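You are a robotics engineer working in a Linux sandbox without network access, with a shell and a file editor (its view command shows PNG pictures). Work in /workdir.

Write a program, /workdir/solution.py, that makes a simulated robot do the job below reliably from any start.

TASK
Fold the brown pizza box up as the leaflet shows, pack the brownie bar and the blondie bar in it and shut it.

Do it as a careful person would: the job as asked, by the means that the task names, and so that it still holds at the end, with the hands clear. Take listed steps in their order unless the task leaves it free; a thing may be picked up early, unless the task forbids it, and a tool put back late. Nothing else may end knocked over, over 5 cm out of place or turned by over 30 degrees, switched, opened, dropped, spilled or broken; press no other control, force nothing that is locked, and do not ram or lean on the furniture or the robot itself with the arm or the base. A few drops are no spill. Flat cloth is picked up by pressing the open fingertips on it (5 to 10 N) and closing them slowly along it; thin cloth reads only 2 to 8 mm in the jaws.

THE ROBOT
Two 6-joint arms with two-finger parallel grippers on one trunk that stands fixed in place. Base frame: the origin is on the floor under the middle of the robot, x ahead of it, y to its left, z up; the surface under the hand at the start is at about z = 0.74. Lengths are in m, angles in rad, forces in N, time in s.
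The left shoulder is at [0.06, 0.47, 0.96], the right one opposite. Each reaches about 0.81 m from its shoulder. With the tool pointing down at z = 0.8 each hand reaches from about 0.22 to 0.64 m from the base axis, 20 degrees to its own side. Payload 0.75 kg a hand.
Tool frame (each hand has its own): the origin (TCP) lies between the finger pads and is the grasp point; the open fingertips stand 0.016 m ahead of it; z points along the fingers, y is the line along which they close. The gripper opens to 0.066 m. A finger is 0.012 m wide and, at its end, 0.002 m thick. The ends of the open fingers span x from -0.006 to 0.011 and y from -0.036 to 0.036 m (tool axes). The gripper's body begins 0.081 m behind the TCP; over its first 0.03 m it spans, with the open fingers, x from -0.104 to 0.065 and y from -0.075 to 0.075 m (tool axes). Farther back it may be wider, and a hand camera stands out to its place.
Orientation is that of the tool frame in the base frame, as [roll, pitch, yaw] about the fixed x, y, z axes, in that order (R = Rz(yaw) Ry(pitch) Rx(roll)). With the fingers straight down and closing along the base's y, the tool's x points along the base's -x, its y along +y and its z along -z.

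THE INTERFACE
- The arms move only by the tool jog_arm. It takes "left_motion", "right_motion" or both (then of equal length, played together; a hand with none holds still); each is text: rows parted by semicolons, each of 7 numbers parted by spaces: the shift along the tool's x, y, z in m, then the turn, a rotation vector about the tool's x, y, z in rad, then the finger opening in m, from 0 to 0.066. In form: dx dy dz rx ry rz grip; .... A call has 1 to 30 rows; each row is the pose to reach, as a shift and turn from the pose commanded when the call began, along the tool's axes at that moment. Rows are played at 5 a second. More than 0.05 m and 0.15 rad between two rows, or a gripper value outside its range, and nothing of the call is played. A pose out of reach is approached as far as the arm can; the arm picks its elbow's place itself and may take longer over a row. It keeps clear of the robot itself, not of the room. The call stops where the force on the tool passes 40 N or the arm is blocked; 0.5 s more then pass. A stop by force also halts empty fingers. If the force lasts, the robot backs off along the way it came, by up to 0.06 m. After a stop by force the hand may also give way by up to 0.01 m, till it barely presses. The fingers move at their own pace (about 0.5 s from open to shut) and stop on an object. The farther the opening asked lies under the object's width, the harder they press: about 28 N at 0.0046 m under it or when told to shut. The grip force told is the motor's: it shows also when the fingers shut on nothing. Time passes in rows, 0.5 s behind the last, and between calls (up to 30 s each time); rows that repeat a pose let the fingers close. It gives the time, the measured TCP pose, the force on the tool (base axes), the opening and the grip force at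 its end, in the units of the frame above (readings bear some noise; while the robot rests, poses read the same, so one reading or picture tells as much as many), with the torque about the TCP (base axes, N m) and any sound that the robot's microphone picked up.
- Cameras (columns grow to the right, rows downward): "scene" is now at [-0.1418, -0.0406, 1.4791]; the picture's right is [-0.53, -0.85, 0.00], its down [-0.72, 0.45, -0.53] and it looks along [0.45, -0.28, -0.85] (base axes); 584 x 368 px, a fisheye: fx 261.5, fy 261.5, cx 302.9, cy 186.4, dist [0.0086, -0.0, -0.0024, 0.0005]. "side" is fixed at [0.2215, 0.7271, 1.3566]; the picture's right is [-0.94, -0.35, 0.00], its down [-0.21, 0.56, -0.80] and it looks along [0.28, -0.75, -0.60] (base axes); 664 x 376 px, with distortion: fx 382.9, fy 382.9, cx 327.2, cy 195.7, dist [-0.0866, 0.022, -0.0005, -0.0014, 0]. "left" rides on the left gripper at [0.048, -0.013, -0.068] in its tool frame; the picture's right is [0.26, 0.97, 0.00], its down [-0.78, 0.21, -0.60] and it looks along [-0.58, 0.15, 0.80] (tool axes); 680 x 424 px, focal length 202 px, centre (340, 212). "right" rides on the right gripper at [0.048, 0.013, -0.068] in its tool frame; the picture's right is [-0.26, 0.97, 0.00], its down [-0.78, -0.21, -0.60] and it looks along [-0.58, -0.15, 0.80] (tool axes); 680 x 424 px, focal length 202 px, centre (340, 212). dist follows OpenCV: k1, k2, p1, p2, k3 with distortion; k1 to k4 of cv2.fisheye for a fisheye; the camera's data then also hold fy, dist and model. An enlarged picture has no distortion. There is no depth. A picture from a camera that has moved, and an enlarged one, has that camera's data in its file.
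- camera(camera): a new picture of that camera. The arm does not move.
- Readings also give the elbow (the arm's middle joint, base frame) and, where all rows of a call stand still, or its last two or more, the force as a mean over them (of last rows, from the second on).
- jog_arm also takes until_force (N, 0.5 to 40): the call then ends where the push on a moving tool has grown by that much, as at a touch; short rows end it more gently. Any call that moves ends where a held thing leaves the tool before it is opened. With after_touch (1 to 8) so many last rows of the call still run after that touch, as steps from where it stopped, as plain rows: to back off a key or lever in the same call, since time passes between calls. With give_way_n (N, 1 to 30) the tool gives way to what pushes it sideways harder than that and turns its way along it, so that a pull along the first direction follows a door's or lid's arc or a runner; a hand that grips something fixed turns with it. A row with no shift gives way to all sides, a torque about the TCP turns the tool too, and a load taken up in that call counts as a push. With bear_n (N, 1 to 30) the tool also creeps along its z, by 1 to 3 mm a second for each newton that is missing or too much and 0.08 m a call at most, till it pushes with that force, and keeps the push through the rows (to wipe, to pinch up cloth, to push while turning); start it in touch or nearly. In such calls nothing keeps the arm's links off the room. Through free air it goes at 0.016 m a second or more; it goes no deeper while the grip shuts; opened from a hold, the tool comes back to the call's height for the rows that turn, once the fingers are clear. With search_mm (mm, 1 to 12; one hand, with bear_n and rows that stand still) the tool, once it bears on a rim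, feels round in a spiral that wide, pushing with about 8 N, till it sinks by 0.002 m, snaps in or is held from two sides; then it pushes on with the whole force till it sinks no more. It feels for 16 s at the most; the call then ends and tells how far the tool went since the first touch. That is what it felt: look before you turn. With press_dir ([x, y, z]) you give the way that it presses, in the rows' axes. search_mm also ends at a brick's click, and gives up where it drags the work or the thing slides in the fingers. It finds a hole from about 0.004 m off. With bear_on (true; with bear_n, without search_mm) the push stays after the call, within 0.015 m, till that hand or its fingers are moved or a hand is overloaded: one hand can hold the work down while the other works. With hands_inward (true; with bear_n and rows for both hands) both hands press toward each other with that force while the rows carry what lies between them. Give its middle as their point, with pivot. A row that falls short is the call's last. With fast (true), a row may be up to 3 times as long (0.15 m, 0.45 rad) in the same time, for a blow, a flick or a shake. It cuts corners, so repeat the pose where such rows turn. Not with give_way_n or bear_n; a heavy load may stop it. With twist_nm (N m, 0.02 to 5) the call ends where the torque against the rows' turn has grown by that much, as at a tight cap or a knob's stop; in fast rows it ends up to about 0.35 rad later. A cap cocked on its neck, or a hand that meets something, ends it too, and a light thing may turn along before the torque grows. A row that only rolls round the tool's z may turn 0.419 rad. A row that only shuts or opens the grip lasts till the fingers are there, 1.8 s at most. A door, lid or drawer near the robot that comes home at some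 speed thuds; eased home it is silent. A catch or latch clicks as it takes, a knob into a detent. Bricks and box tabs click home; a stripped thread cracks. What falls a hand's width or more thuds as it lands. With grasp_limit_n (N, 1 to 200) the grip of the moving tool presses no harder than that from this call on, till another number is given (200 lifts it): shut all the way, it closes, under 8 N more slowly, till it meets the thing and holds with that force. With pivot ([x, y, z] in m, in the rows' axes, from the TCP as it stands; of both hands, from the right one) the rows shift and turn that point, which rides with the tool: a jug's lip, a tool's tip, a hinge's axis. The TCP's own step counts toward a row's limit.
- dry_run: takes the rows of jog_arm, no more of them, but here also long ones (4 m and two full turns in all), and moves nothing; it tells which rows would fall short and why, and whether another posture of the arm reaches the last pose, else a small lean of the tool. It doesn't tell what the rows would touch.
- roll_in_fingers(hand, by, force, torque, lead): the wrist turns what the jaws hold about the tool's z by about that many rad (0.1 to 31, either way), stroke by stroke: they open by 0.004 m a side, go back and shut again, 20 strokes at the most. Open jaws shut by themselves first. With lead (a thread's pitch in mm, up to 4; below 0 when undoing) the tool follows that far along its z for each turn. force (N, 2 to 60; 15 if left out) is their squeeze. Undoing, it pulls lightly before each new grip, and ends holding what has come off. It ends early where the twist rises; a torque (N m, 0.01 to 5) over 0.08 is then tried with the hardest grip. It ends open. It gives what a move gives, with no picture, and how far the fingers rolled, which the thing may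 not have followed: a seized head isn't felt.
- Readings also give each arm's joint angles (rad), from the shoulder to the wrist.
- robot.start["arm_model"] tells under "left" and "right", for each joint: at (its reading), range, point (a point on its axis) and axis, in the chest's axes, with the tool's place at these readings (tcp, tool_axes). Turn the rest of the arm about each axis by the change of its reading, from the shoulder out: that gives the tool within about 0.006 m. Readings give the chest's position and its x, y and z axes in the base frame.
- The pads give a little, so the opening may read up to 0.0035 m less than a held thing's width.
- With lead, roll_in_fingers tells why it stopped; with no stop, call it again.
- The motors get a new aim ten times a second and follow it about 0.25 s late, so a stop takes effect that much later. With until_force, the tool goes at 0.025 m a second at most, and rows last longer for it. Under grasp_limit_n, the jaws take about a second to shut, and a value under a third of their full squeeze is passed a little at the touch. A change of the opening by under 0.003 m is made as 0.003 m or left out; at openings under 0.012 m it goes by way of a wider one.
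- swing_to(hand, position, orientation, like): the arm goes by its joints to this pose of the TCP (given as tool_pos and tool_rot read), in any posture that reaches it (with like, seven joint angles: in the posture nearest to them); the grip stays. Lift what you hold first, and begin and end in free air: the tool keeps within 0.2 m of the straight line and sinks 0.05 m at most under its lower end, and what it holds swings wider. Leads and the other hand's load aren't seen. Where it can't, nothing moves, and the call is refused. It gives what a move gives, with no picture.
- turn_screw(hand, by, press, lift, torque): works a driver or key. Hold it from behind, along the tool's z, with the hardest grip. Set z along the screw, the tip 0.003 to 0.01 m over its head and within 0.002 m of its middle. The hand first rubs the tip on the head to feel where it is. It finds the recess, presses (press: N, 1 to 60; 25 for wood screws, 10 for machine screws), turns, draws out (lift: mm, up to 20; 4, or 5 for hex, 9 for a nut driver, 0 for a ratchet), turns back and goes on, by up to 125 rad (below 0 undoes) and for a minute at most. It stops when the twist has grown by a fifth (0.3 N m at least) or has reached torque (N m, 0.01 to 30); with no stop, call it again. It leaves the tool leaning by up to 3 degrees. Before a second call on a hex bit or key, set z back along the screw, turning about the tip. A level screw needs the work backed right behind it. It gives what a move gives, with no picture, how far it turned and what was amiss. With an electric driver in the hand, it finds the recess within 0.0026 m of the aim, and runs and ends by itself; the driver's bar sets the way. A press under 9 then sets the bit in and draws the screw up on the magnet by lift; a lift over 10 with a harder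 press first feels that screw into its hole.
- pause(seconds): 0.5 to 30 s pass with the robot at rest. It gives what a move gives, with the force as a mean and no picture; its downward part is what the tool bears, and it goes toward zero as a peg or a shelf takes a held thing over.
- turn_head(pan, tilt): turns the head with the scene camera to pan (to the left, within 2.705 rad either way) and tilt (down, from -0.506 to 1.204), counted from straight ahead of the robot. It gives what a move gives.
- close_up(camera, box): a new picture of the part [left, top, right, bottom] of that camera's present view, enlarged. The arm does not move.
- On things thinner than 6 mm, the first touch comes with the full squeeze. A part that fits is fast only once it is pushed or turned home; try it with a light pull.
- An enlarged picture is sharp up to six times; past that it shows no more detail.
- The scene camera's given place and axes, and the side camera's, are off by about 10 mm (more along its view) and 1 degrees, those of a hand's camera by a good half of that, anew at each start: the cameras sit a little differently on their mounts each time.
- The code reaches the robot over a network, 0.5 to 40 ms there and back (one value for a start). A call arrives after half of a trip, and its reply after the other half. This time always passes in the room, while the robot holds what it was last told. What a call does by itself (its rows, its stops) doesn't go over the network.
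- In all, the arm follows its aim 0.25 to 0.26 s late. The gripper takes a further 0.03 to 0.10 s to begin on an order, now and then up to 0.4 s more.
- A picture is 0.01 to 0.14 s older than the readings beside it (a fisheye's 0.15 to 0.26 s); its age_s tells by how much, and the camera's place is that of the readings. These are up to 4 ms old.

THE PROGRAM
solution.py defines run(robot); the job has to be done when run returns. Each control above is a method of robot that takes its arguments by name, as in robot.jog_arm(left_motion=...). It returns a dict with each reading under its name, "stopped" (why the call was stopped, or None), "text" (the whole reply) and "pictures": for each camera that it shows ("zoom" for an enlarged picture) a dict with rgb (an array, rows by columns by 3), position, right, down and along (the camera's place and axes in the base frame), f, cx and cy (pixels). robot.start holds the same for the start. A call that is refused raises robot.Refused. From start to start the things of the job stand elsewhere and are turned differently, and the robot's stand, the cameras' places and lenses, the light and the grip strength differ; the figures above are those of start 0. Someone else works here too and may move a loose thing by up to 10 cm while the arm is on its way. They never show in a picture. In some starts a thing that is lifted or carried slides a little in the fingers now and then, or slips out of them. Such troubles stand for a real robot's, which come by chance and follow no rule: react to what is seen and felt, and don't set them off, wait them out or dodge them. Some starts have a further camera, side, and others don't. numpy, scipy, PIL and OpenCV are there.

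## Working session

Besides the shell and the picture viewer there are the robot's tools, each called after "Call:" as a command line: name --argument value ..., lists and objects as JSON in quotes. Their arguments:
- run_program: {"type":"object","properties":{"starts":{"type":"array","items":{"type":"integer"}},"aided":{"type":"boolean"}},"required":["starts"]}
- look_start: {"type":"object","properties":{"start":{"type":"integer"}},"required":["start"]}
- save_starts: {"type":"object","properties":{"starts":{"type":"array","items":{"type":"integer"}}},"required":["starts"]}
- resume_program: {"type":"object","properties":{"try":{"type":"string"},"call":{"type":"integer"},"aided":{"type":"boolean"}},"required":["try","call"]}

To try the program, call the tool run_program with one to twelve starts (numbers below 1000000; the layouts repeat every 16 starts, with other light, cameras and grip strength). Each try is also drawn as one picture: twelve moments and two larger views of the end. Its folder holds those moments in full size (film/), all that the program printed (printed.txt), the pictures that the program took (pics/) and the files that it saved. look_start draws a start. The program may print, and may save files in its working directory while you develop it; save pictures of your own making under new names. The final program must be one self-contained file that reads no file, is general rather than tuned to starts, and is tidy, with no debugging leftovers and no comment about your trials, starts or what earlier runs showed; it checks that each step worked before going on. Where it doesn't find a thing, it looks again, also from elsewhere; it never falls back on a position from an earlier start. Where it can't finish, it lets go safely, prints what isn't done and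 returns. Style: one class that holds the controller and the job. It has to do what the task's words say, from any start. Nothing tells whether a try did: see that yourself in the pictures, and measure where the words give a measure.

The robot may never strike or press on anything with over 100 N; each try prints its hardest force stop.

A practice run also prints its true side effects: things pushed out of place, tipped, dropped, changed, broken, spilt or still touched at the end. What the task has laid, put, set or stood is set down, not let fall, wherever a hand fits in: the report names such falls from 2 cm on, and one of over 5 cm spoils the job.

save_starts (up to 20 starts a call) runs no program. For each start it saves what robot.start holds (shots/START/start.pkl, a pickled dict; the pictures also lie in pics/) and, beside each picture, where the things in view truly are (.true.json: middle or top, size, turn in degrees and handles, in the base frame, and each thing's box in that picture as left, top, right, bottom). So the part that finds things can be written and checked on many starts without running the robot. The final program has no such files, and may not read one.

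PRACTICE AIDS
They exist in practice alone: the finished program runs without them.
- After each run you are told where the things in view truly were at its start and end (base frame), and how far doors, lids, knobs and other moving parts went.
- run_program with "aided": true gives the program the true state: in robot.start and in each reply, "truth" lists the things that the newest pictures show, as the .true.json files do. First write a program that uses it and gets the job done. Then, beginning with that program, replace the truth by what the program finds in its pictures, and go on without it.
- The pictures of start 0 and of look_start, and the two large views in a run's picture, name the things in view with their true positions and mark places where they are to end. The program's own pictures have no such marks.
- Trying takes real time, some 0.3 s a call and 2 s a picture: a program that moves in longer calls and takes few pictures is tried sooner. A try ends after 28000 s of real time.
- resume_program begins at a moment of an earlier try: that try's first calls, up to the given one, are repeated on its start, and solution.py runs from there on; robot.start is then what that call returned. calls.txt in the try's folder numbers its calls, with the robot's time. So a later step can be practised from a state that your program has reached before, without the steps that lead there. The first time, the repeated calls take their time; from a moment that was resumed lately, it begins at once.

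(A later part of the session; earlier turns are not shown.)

```bash
cd /workdir; ls; wc -l *.py
```

```text
__pycache__
dev.py
ev.py
fing.py
flat0.py
geo.py
job.py
kin0.py
lib0.py
lib1.py
mock.py
mont.py
pics
runs
shots
show.py
solution.py
start0
t1.py
t2.py
t3.py
t4.py
tile.py
tmp
top.py
vis.py
   80 dev.py
   20 ev.py
   76 fing.py
   59 flat0.py
   20 geo.py
  848 job.py
   21 kin0.py
   70 lib0.py
  129 lib1.py
   54 mock.py
   17 mont.py
   10 show.py
    9 solution.py
   18 t1.py
   27 t2.py
   10 t3.py
   10 t4.py
   15 tile.py
   16 top.py
   12 vis.py
 1521 total
```

```bash
cd /workdir; sed -n 1,420p job.py
```

```text
"""Folds a flat pizza box, packs two bars into it and shuts it.

Lengths are in mm and fold angles in degrees. The box's frame has its origin under the middle of
the floor panel, u across the blank (away from the robot), v toward the lid and z up.
"""
from types import SimpleNamespace

import cv2
import numpy as np
from scipy.ndimage import gaussian_filter1d, map_coordinates
from scipy.optimize import least_squares
from scipy.spatial.transform import Rotation

U, V, Z = np.eye(3)
NONE = np.zeros(3)
TABLE = 740.0

# The arms: joint ranges, and how the soft joints sag, stick and yield.
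JOINT_LOW = np.array([-3.05, -1.81, 0.33, -3.05, -1.83, -3.05])
JOINT_HIGH = np.array([3.05, 1.22, 3.1, 3.05, 2.2, 3.05])
JOINT_SAG = np.array([0, 17, 11, 0, 2, 0]) * 1e-3
JOINT_STICK = np.array([6, 14, 8, 5, 5, 6]) * 1e-3
JOINT_STIFFNESS = np.array([75.0, 250, 240, 70, 90, 30])
FLANGE = np.array([[0.0, 0, 1], [0, 1, 0], [-1, 0, 0]])
OPEN = 66.0
TIP = np.array([1.5, 0, 16])

# The blank: panel -> (parent, outline). The outline's first and last corners lie on its hinge.
CARD = 1.8
PANELS = {
    'floor': (None, [(-91, -94.6), (91, -94.6), (91, 94.6), (-91, 94.6)]),
    'front': ('floor', [(-91, -94.6), (-91, -146.6), (91, -146.6), (91, -94.6)]),
    'top': ('front', [(-88.5, -146.6), (-88.5, -151.3), (88.5, -151.3), (88.5, -146.6)]),
    'inner': ('top', [(-88.5, -151.3), (-85.5, -202.3), (-67, -202.3), (-66, -204.5), (-33, -204.5),
                      (-32, -202.3), (32, -202.3), (33, -204.5), (66, -204.5), (67, -202.3),
                      (85.5, -202.3), (88.5, -151.3)]),
    'back': ('floor', [(91, 94.6), (91, 146.7), (-91, 146.7), (-91, 94.6)]),
    'lid': ('back', [(87.6, 146.7), (87.6, 329.3), (-87.6, 329.3), (-87.6, 146.7)]),
    'flap': ('lid', [(83.5, 329.3), (71.5, 374.3), (-71.5, 374.3), (-83.5, 329.3)]),
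    'far side': ('floor', [(91, -92.1), (143, -92.1), (143, 92.1), (91, 92.1)]),
    'far front ear': ('far side', [(93, -92.1), (93, -152.5), (131.5, -152.5), (141.5, -133), (141.5, -92.1)]),
    'far back ear': ('far side', [(141.5, 92.1), (141.5, 130), (131.5, 149), (93, 149), (93, 92.1)]),
    'far wing': ('lid', [(87.6, 151.5), (96, 153), (106, 159.5), (114, 168), (122, 181), (132.5, 201),
                         (132.5, 307.3), (87.6, 325)]),
}
PANELS.update({name.replace('far', 'near'): (parent.replace('far', 'near'), [(-u, v) for u, v in outline[::-1]])
               for name, (parent, outline) in PANELS.items() if 'far' in name})
SLOTS = [np.array([(31.5 * k, -89), (68.5 * k, -92.5)]) for k in (-1, 1)]
SIDES = {'near': -1, 'far': 1}


class Unfinished(Exception):
    """A step of the job could not be done."""


def sin(degrees):
    return np.sin(np.radians(degrees))


def cos(degrees):
    return np.cos(np.radians(degrees))


def unit(vector):
    return vector / np.linalg.norm(vector, axis=-1, keepdims=True)


def dot(first, second):
    return np.sum(first * second, -1)


def spin(vector):
    """The rotation matrix of a rotation vector."""
    return cv2.Rodrigues(np.asarray(vector, float))[0]


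def turn(axis, degrees):
    return spin(axis * np.radians(degrees))


def spin_of(matrix):
    return Rotation.from_matrix(matrix).as_rotvec()


def tool_axes(fingers, closing):
    """The tool's axes with the fingers along one direction, closing as nearly as may be along another."""
    z = unit(np.asarray(fingers, float))
    y = unit(closing - z * (z @ closing))
    return np.column_stack([np.cross(y, z), y, z])


def forward(joints, sign):
    """The TCP, the tool's axes and the TCP's Jacobian (m per rad) of the arm on that side."""
    point, axes, hinges = np.array([60, 470.0 * sign, 960]), np.eye(3), []
    links = ((-sign * Z, NONE), (V, (60, 0, 300)), (V, (300, 0, 0)), (-sign * U, NONE), (V, NONE),
             (-sign * U, (199.7, 0, 0)))
    for angle, (axis, link) in zip(joints - [0, 0, np.pi / 2, 0, 0, 0], links):
        hinges.append((axes @ axis, point))
        axes = axes @ spin(axis * angle)
        point = point + axes @ link
    directions, places = np.array(hinges).transpose(1, 0, 2)
    return point, axes @ FLANGE, np.cross(directions, point - places).T / 1000


def inverse(point, axes, sign, near):
    """The joint angles, nearest to the given ones, that put the tool there."""
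    wrist = point - axes[:, 2] * 199.7 - [60, 470 * sign, 960]
    upper, kink = np.hypot(60, 300), np.arctan2(60, 300)
    reach = np.clip(np.linalg.norm(wrist), 50, upper + 299.99)
    waist = -sign * np.arctan2(wrist[1], wrist[0])
    shoulder = np.arccos(unit(wrist)[2]) - np.arccos((upper ** 2 + reach ** 2 - 9e4) / (2 * upper * reach)) - kink
    elbow = np.pi - np.arccos((upper ** 2 + 9e4 - reach ** 2) / (600 * upper)) + kink
    rest = (spin(-sign * waist * Z) @ spin((shoulder + elbow - np.pi / 2) * V)).T @ axes @ FLANGE.T
    postures = [np.array([waist, shoulder, elbow, -sign * np.arctan2(k * rest[1, 0], -k * rest[2, 0]),
                          k * np.arccos(np.clip(rest[0, 0], -1, 1)), -sign * np.arctan2(k * rest[0, 1], k * rest[0, 2])])
                for k in (1, -1)]
    return min(postures, key=lambda joints: abs(joints - near).sum())


def project(view, points):
    """Pixel places of points given in the base frame; NaN behind the camera."""
    x, y, z = np.moveaxis((points - view.place) @ view.axes, -1, 0)
    z = np.where(z > 5, z, np.nan)
    x, y = x / z, y / z
    if view.fisheye is not None:
        radius = np.hypot(x, y) + 1e-9
        angle = np.arctan(radius)
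        scale = angle * np.polyval([*view.fisheye[::-1], 1], angle ** 2) / radius
        x, y = x * scale, y * scale
    return np.stack([x, y], -1) * view.focal + view.centre


def sample(image, pixels):
    """A one-channel picture's values at pixel places; 0 outside it."""
    pixels = np.nan_to_num(pixels, nan=-9.0) - 0.5
    return map_coordinates(image, [pixels[..., 1], pixels[..., 0]], order=1)


def panel_poses(box, angles):
    """The rotations and the shifts that carry the panels from the flat blank to the base frame."""
    poses = {'floor': (turn(Z, box[2]), np.array([box[0], box[1], TABLE]))}
    for name, (parent, outline) in PANELS.items():
        if parent:
            first, last = (np.array([*outline[k], CARD / 2]) for k in (0, -1))
            fold = turn(unit(first - last), angles.get(name, 0))
            axes, shift = poses[parent]
            poses[name] = axes @ fold, axes @ (first - fold @ first) + shift
    return [np.array(part) for part in zip(*poses.values())]


def blank_map():
    """The number of the panel at each place of the flat blank, at half a mm a cell; 0 beside it."""
    cells = np.zeros((1600, 800), np.uint8)
    for number, (_, outline) in enumerate(PANELS.values(), 1):
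        cv2.fillPoly(cells, [np.int32((np.array(outline) + (200, 400)) * 32 - 8)], number, shift=4)
    return cells


def blank_edges():
    """Points along the blank's cuts and creases: panel number, place, direction and whether a crease."""
    rows = []
    for number, (name, (parent, outline)) in enumerate(PANELS.items()):
        hinges = [np.array([line[0], line[-1]]) for owner, line in PANELS.values() if owner == name] + SLOTS
        corners = np.array(outline, float)
        for k, (first, last) in enumerate(zip(corners, np.roll(corners, -1, 0))):
            count = int(np.linalg.norm(last - first) / 5)
            for part in (np.arange(count) + 1) / (count + 1):
                place = first + (last - first) * part
                if not any((place > hinge.min(0) - 3).all() and (place < hinge.max(0) + 3).all() for hinge in hinges):
                    rows.append((number, *place, CARD / 2, *unit(last - first), 0, parent and k == len(corners) - 1))
    rows = np.array(rows, float)
    return SimpleNamespace(panel=rows[:, 0].astype(int), place=rows[:, 1:4], along=rows[:, 4:7], crease=rows[:, 7] > 0)


BLANK, EDGES = blank_map(), blank_edges()
PARENTS = np.array([list(PANELS).index(parent or name) for name, (parent, _) in PANELS.items()])


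def blank_panel(places):
    """The panel's number (from 1) at places of the flat blank."""
    cells = np.clip(np.nan_to_num((places[..., :2] + (200, 400)) * 2), 0, (799, 1599)).astype(int)
    return BLANK[cells[..., 1], cells[..., 0]]


def first_panel(poses, eye, points):
    """Which panel the rays from the eye through points meet first (-1: none), and how far behind them."""
    rays, lengths = unit(points - eye), np.linalg.norm(points - eye, axis=-1)
    panel, depth = np.full(len(points), -1), np.full(len(points), np.inf)
    for number, (axes, shift) in enumerate(zip(*poses)):
        start, ways = (eye - shift) @ axes, rays @ axes
        far = (CARD / 2 - start[2]) / np.where(abs(ways[:, 2]) > 1e-6, ways[:, 2], 1e-6)
        hit = (far > 0) & (far < depth) & (blank_panel(start + ways * far[:, None]) == number + 1)
        panel[hit], depth[hit] = number, far[hit]
    return panel, depth - lengths


def peaks(scores, offsets, floor):
    """For each row of scores, where its best lies and whether that is a clear inner peak."""
    best = scores.argmax(1)
    return offsets[best], (scores.max(1) > floor) & (best > 0) & (best < len(offsets) - 1)


def across(pixels, ahead, seen):
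    """The distances of seen places from the lines through pixels and the pixels ahead of them."""
    way, gap = unit(ahead - pixels), seen - pixels
    return np.nan_to_num(gap[:, 0] * way[:, 1] - gap[:, 1] * way[:, 0])


class PizzaBoxPacker:
    """Drives both arms through the whole job."""

    def __init__(self, robot):
        self.robot = robot
        self.reading = robot.start
        self.box = np.zeros(3)
        self.angles = {name: 0.0 for name in PANELS if name != 'floor'}
        self.left, self.right = self.arms = [self.new_arm('left', 1), self.new_arm('right', -1)]

    # ------------------------------------------------------------------ arms

    def new_arm(self, name, sign):
        arm = SimpleNamespace(name=name, sign=sign, offsets=np.zeros(6), mount=np.zeros(6), way=np.zeros(6),
                              force=NONE, grip=1000 * self.reading[name + '_grip_width'], rows=[])
        arm.aim = self.joints(arm)
        arm.sent = arm.aim - JOINT_SAG
        return arm

    def other(self, arm):
        return self.left if arm is self.right else self.right

    def call(self, control, **arguments):
        reply = getattr(self.robot, control)(**arguments)
        if 'left_tool_pos' in reply:
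            self.reading = reply
        return reply

    def joints(self, arm):
        """The joint angles as read, refined by the finer reading of the tool's pose."""
        axes = Rotation.from_euler('xyz', self.reading[arm.name + '_tool_rot']).as_matrix()
        coarse = np.delete(self.reading[arm.name + '_joint angles'], 2)
        return inverse(1000 * np.array(self.reading[arm.name + '_tool_pos']), axes, arm.sign, coarse)

    def box_frame(self, box=None):
        x, y, yaw = self.box if box is None else box
        return np.array([x, y, TABLE]), turn(Z, yaw)

    def pose(self, arm, tip=NONE, joints=None):
        """Where a point of the tool is, and the tool's axes, in the box's frame."""
        point, axes, _ = forward((self.joints(arm) if joints is None else joints) + arm.offsets, arm.sign)
        origin, frame = self.box_frame()
        return (point + axes @ tip - origin) @ frame, frame.T @ axes

    def solve(self, arm, point, axes, near=None):
        origin, frame = self.box_frame()
        near = arm.aim if near is None else near
        joints = inverse(origin + frame @ point, frame @ axes, arm.sign, near + arm.offsets) - arm.offsets
        if (joints < JOINT_LOW).any() or (joints > JOINT_HIGH).any():
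            raise Unfinished(f'a pose is out of reach {arm.name} {point} {joints}')
        return joints

    def queue(self, arm, joints, grip, force):
        """Adds a row whose command makes up for the joints' sag and friction and adds a push."""
        arm.way = np.clip(arm.way + (joints - arm.aim) / 0.002, -1, 1)
        arm.aim, arm.grip, arm.force = joints, grip, force
        torque = forward(joints, arm.sign)[2].T @ self.box_frame()[1] @ force
        arm.rows.append((joints - JOINT_SAG + JOINT_STICK * arm.way + torque / JOINT_STIFFNESS, grip))

    def line(self, arm, point=None, axes=None, tip=TIP, grip=None, force=NONE, step=20.0, rows=1):
        """Queues a straight move of a point of the tool; what is left out stays as it is."""
        start, start_axes = self.pose(arm, tip, arm.aim)
        start_grip, start_force = arm.grip, arm.force
        shift = NONE if point is None else point - start
        twist = NONE if axes is None else spin_of(start_axes.T @ axes)
        widen = 0 if grip is None else grip - start_grip
        rows = int(np.ceil(max(rows, np.linalg.norm(shift) / step, np.linalg.norm(twist) / 0.12,
                               np.linalg.norm(force - start_force) / 4)))
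        for part in np.arange(1, rows + 1) / rows:
            now = start_axes @ spin(twist * part)
            self.queue(arm, self.solve(arm, start + shift * part - now @ tip, now), start_grip + widen * part,
                       start_force + (force - start_force) * part)

    def swing(self, arm, point, axes, tip=TIP, grip=None):
        """Queues a move by the joints through free air."""
        start = arm.aim
        goal = self.solve(arm, point - axes @ tip, axes, near=np.array([0, 0, 0, 0, 1.5, 0]))
        places = [forward(start + (goal - start) * part, arm.sign) for part in np.linspace(0, 1, 6)]
        effort = max(max(np.linalg.norm(b[0] - a[0]) / 28, np.linalg.norm(spin_of(a[1].T @ b[1])) / 0.115)
                     for a, b in zip(places, places[1:]))
        rows = int(5 * effort) + 1
        for part in np.arange(1, rows + 1) / rows:
            self.queue(arm, start + (goal - start) * part, arm.grip if grip is None else grip, NONE)

    def play(self, **options):
        """Plays the queued rows of both arms together; returns whether they ran to their end."""
        while any(arm.rows for arm in self.arms):
            moving = [arm for arm in self.arms if arm.rows]
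            count = min(30, max(len(arm.rows) for arm in moving))
            motions = {}
            for arm in moving:
                rows, arm.rows = (arm.rows + arm.rows[-1:] * count)[:count], arm.rows[count:]
                start, start_axes, _ = forward(arm.sent, arm.sign)
                texts = []
                for arm.sent, grip in rows:
                    point, axes, _ = forward(arm.sent, arm.sign)
                    row = (*(point - start) @ start_axes / 1000, *spin_of(start_axes.T @ axes),
                           np.clip(grip, 0, OPEN) / 1000)
                    texts.append(' '.join(f'{value:.6f}' for value in row))
                motions[arm.name + '_motion'] = '; '.join(texts)
            if self.call('jog_arm', **motions, **options)['stopped']:
                for arm in moving:
                    arm.aim, arm.rows, arm.force, arm.way = self.joints(arm), [], NONE, np.zeros(6)
                    arm.sent = arm.aim - JOINT_SAG
                return False
        return True

    def settle(self, *arms, tries=2):
        """Plays the rows, which end in free air, and corrects what the arms fell short by."""
        goals = [arm.aim for arm in arms]
        pending = list(zip(arms, goals))
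        for _ in range(tries):
            for arm, goal in pending:
                self.queue(arm, goal, arm.grip, NONE)
            self.play()
            for arm, _ in pending:
                reached = self.joints(arm)
                arm.sent, arm.aim = arm.sent + reached - arm.aim, reached
            pending = [(arm, goal) for arm, goal in pending
                       if np.linalg.norm(self.pose(arm, TIP)[0] - self.pose(arm, TIP, goal)[0]) > 1.5]
            if not pending:
                break

    def facing(self, arm, fingers, closing):
        """Tool axes with the jaws along that line and the camera on the shoulder's side."""
        axes = tool_axes(fingers, closing)
        return axes if axes[:, 0] @ self.homeward(arm) > 0 else axes @ turn(Z, 180)

    def homeward(self, arm):
        """The level direction from the box to an arm's shoulder, in the box's frame."""
        origin, frame = self.box_frame()
        return unit((np.array([60, 470 * arm.sign, TABLE]) - origin) @ frame)

    def rise(self, arm, height):
        point = self.pose(arm, TIP, arm.aim)[0]
        if point[2] < height:
            self.line(arm, point + Z * (height - point[2]))

    def travel(self, arm, point, axes, tip=TIP, grip=None, height=90):
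        """Queues a move up, over the box and down to a pose."""
        self.rise(arm, height)
        self.swing(arm, point + Z * max(0, height - point[2]), axes, tip, grip)
        self.line(arm, point, axes, tip)

    def park(self, arm):
        origin, frame = self.box_frame()
        point = (np.array([320, 330 * arm.sign, TABLE + 260]) - origin) @ frame
        self.travel(arm, point, frame.T @ tool_axes(-Z, V), grip=arm.grip, height=130)

    # ---------------------------------------------------------------- seeing

    def camera_pose(self, arm, joints, offsets, mount):
        """A hand camera's place and its axes (right, down, along) in the base frame."""
        point, axes, _ = forward(joints + offsets, arm.sign)
        place, camera = self.camera_mount(arm, mount)
        return point + axes @ place, axes @ camera

    def camera_mount(self, arm, mount):
        axes = tool_axes((-0.5767, 0.153 * arm.sign, 0.8025), np.array([0.2562 * arm.sign, 0.9666, 0]))
        return (np.array([47.5, -12.6 * arm.sign, -68]) + mount[:3],
                spin(mount[3:]) @ np.column_stack([axes[:, 1], -axes[:, 0], axes[:, 2]]))

    def view(self, picture):
        return SimpleNamespace(
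            rgb=picture['rgb'].astype(np.float32), place=1000 * np.array(picture['position']),
            axes=np.column_stack([picture['right'], picture['down'], picture['along']]),
            focal=np.array([picture['f'], picture.get('fy', picture['f'])]),
            centre=np.array([picture['cx'], picture['cy']]),
            fisheye=picture['dist'] if picture.get('model') == 'fisheye' else None)

    def hand_view(self, arm):
        view = self.view(self.call('camera', camera=arm.name)['pictures'][arm.name])
        view.joints = self.joints(arm)
        view.place, view.axes = self.camera_pose(arm, view.joints, arm.offsets, arm.mount)
        return view

    def match_edges(self, view, box, angles, reach):
        """Finds the box's visible edges in a view, each within so many steps of where it should be.

        A step is a pixel, or 0.9 mm if that is more. An edge shows as a change of colour against the
        table, as a dark groove where it is a flat crease, as a light line where it is cut and faces up,
        and otherwise as a change of shade.
        """
        poses = axes, shifts = panel_poses(box, angles)
        own = axes[EDGES.panel]
        points = np.einsum('nij,nj->ni', own, EDGES.place) + shifts[EDGES.panel]
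        along, normal = np.einsum('nij,nj->ni', own, EDGES.along), own[:, :, 2]
        outward, rays = np.cross(along, normal), unit(points - view.place)
        pixel = np.linalg.norm(points - view.place, axis=1) / view.focal[0]
        step = np.maximum(pixel, 0.9)[:, None]
        sideways = unit(np.cross(rays, along))
        sideways *= np.sign(dot(sideways, outward) + 1e-9)[:, None]
        (inner, inner_gap), (outer, outer_gap) = (first_panel(poses, view.place, points + k * sideways * (2.5 * step + 1))
                                                  for k in (-1, 1))
        faces = axes[:, :, 2] * np.sign(dot(view.place - shifts, axes[:, :, 2]))[:, None]
        level = (outer >= 0) & (dot(faces[outer], faces[EDGES.panel]) > cos(10)) & (abs(outer_gap) < 12)
        joined = EDGES.crease & (outer == PARENTS[EDGES.panel])
        topmost = ~EDGES.crease & (outward[:, 2] > 0.6) & (dot(outward, rays) < -0.6) & (outer_gap > -2)
        topmost &= (inner == EDGES.panel) | (inner_gap > 0) & ((inner >= 0) | (outer < 0))
        usable = topmost | (inner == EDGES.panel) & (joined | (outer_gap > -2) & ~level)
        usable &= np.linalg.norm(np.cross(rays, along), axis=1) > 0.3
        topmost &= outer >= 0
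        skin = CARD / 2 * np.where(joined[:, None], unit(faces[EDGES.panel] + faces[outer] + 1e-9),
                                   normal * (np.sign(dot(sideways, normal)) * ~topmost)[:, None])

        offsets = np.arange(-reach - 4, reach + 4.1, 0.5)
        lines = (points + skin)[:, None] + (sideways * step)[:, None] * offsets[:, None]
        pixels = project(view, lines[:, :, None] + along[:, None, None] * np.linspace(-2, 2, 5)[:, None])
        red, blue = (sample(view.rgb[..., k], pixels) + 4 for k in (0, 2))
        hand = (red < 40) | (red < 135) & (red < 1.15 * blue)
        lit = gaussian_filter1d(1.0 * hand.any(2), 2, axis=1) < 0.02
        light, brown = np.log(red).mean(2), np.log(red / blue).mean(2)
```

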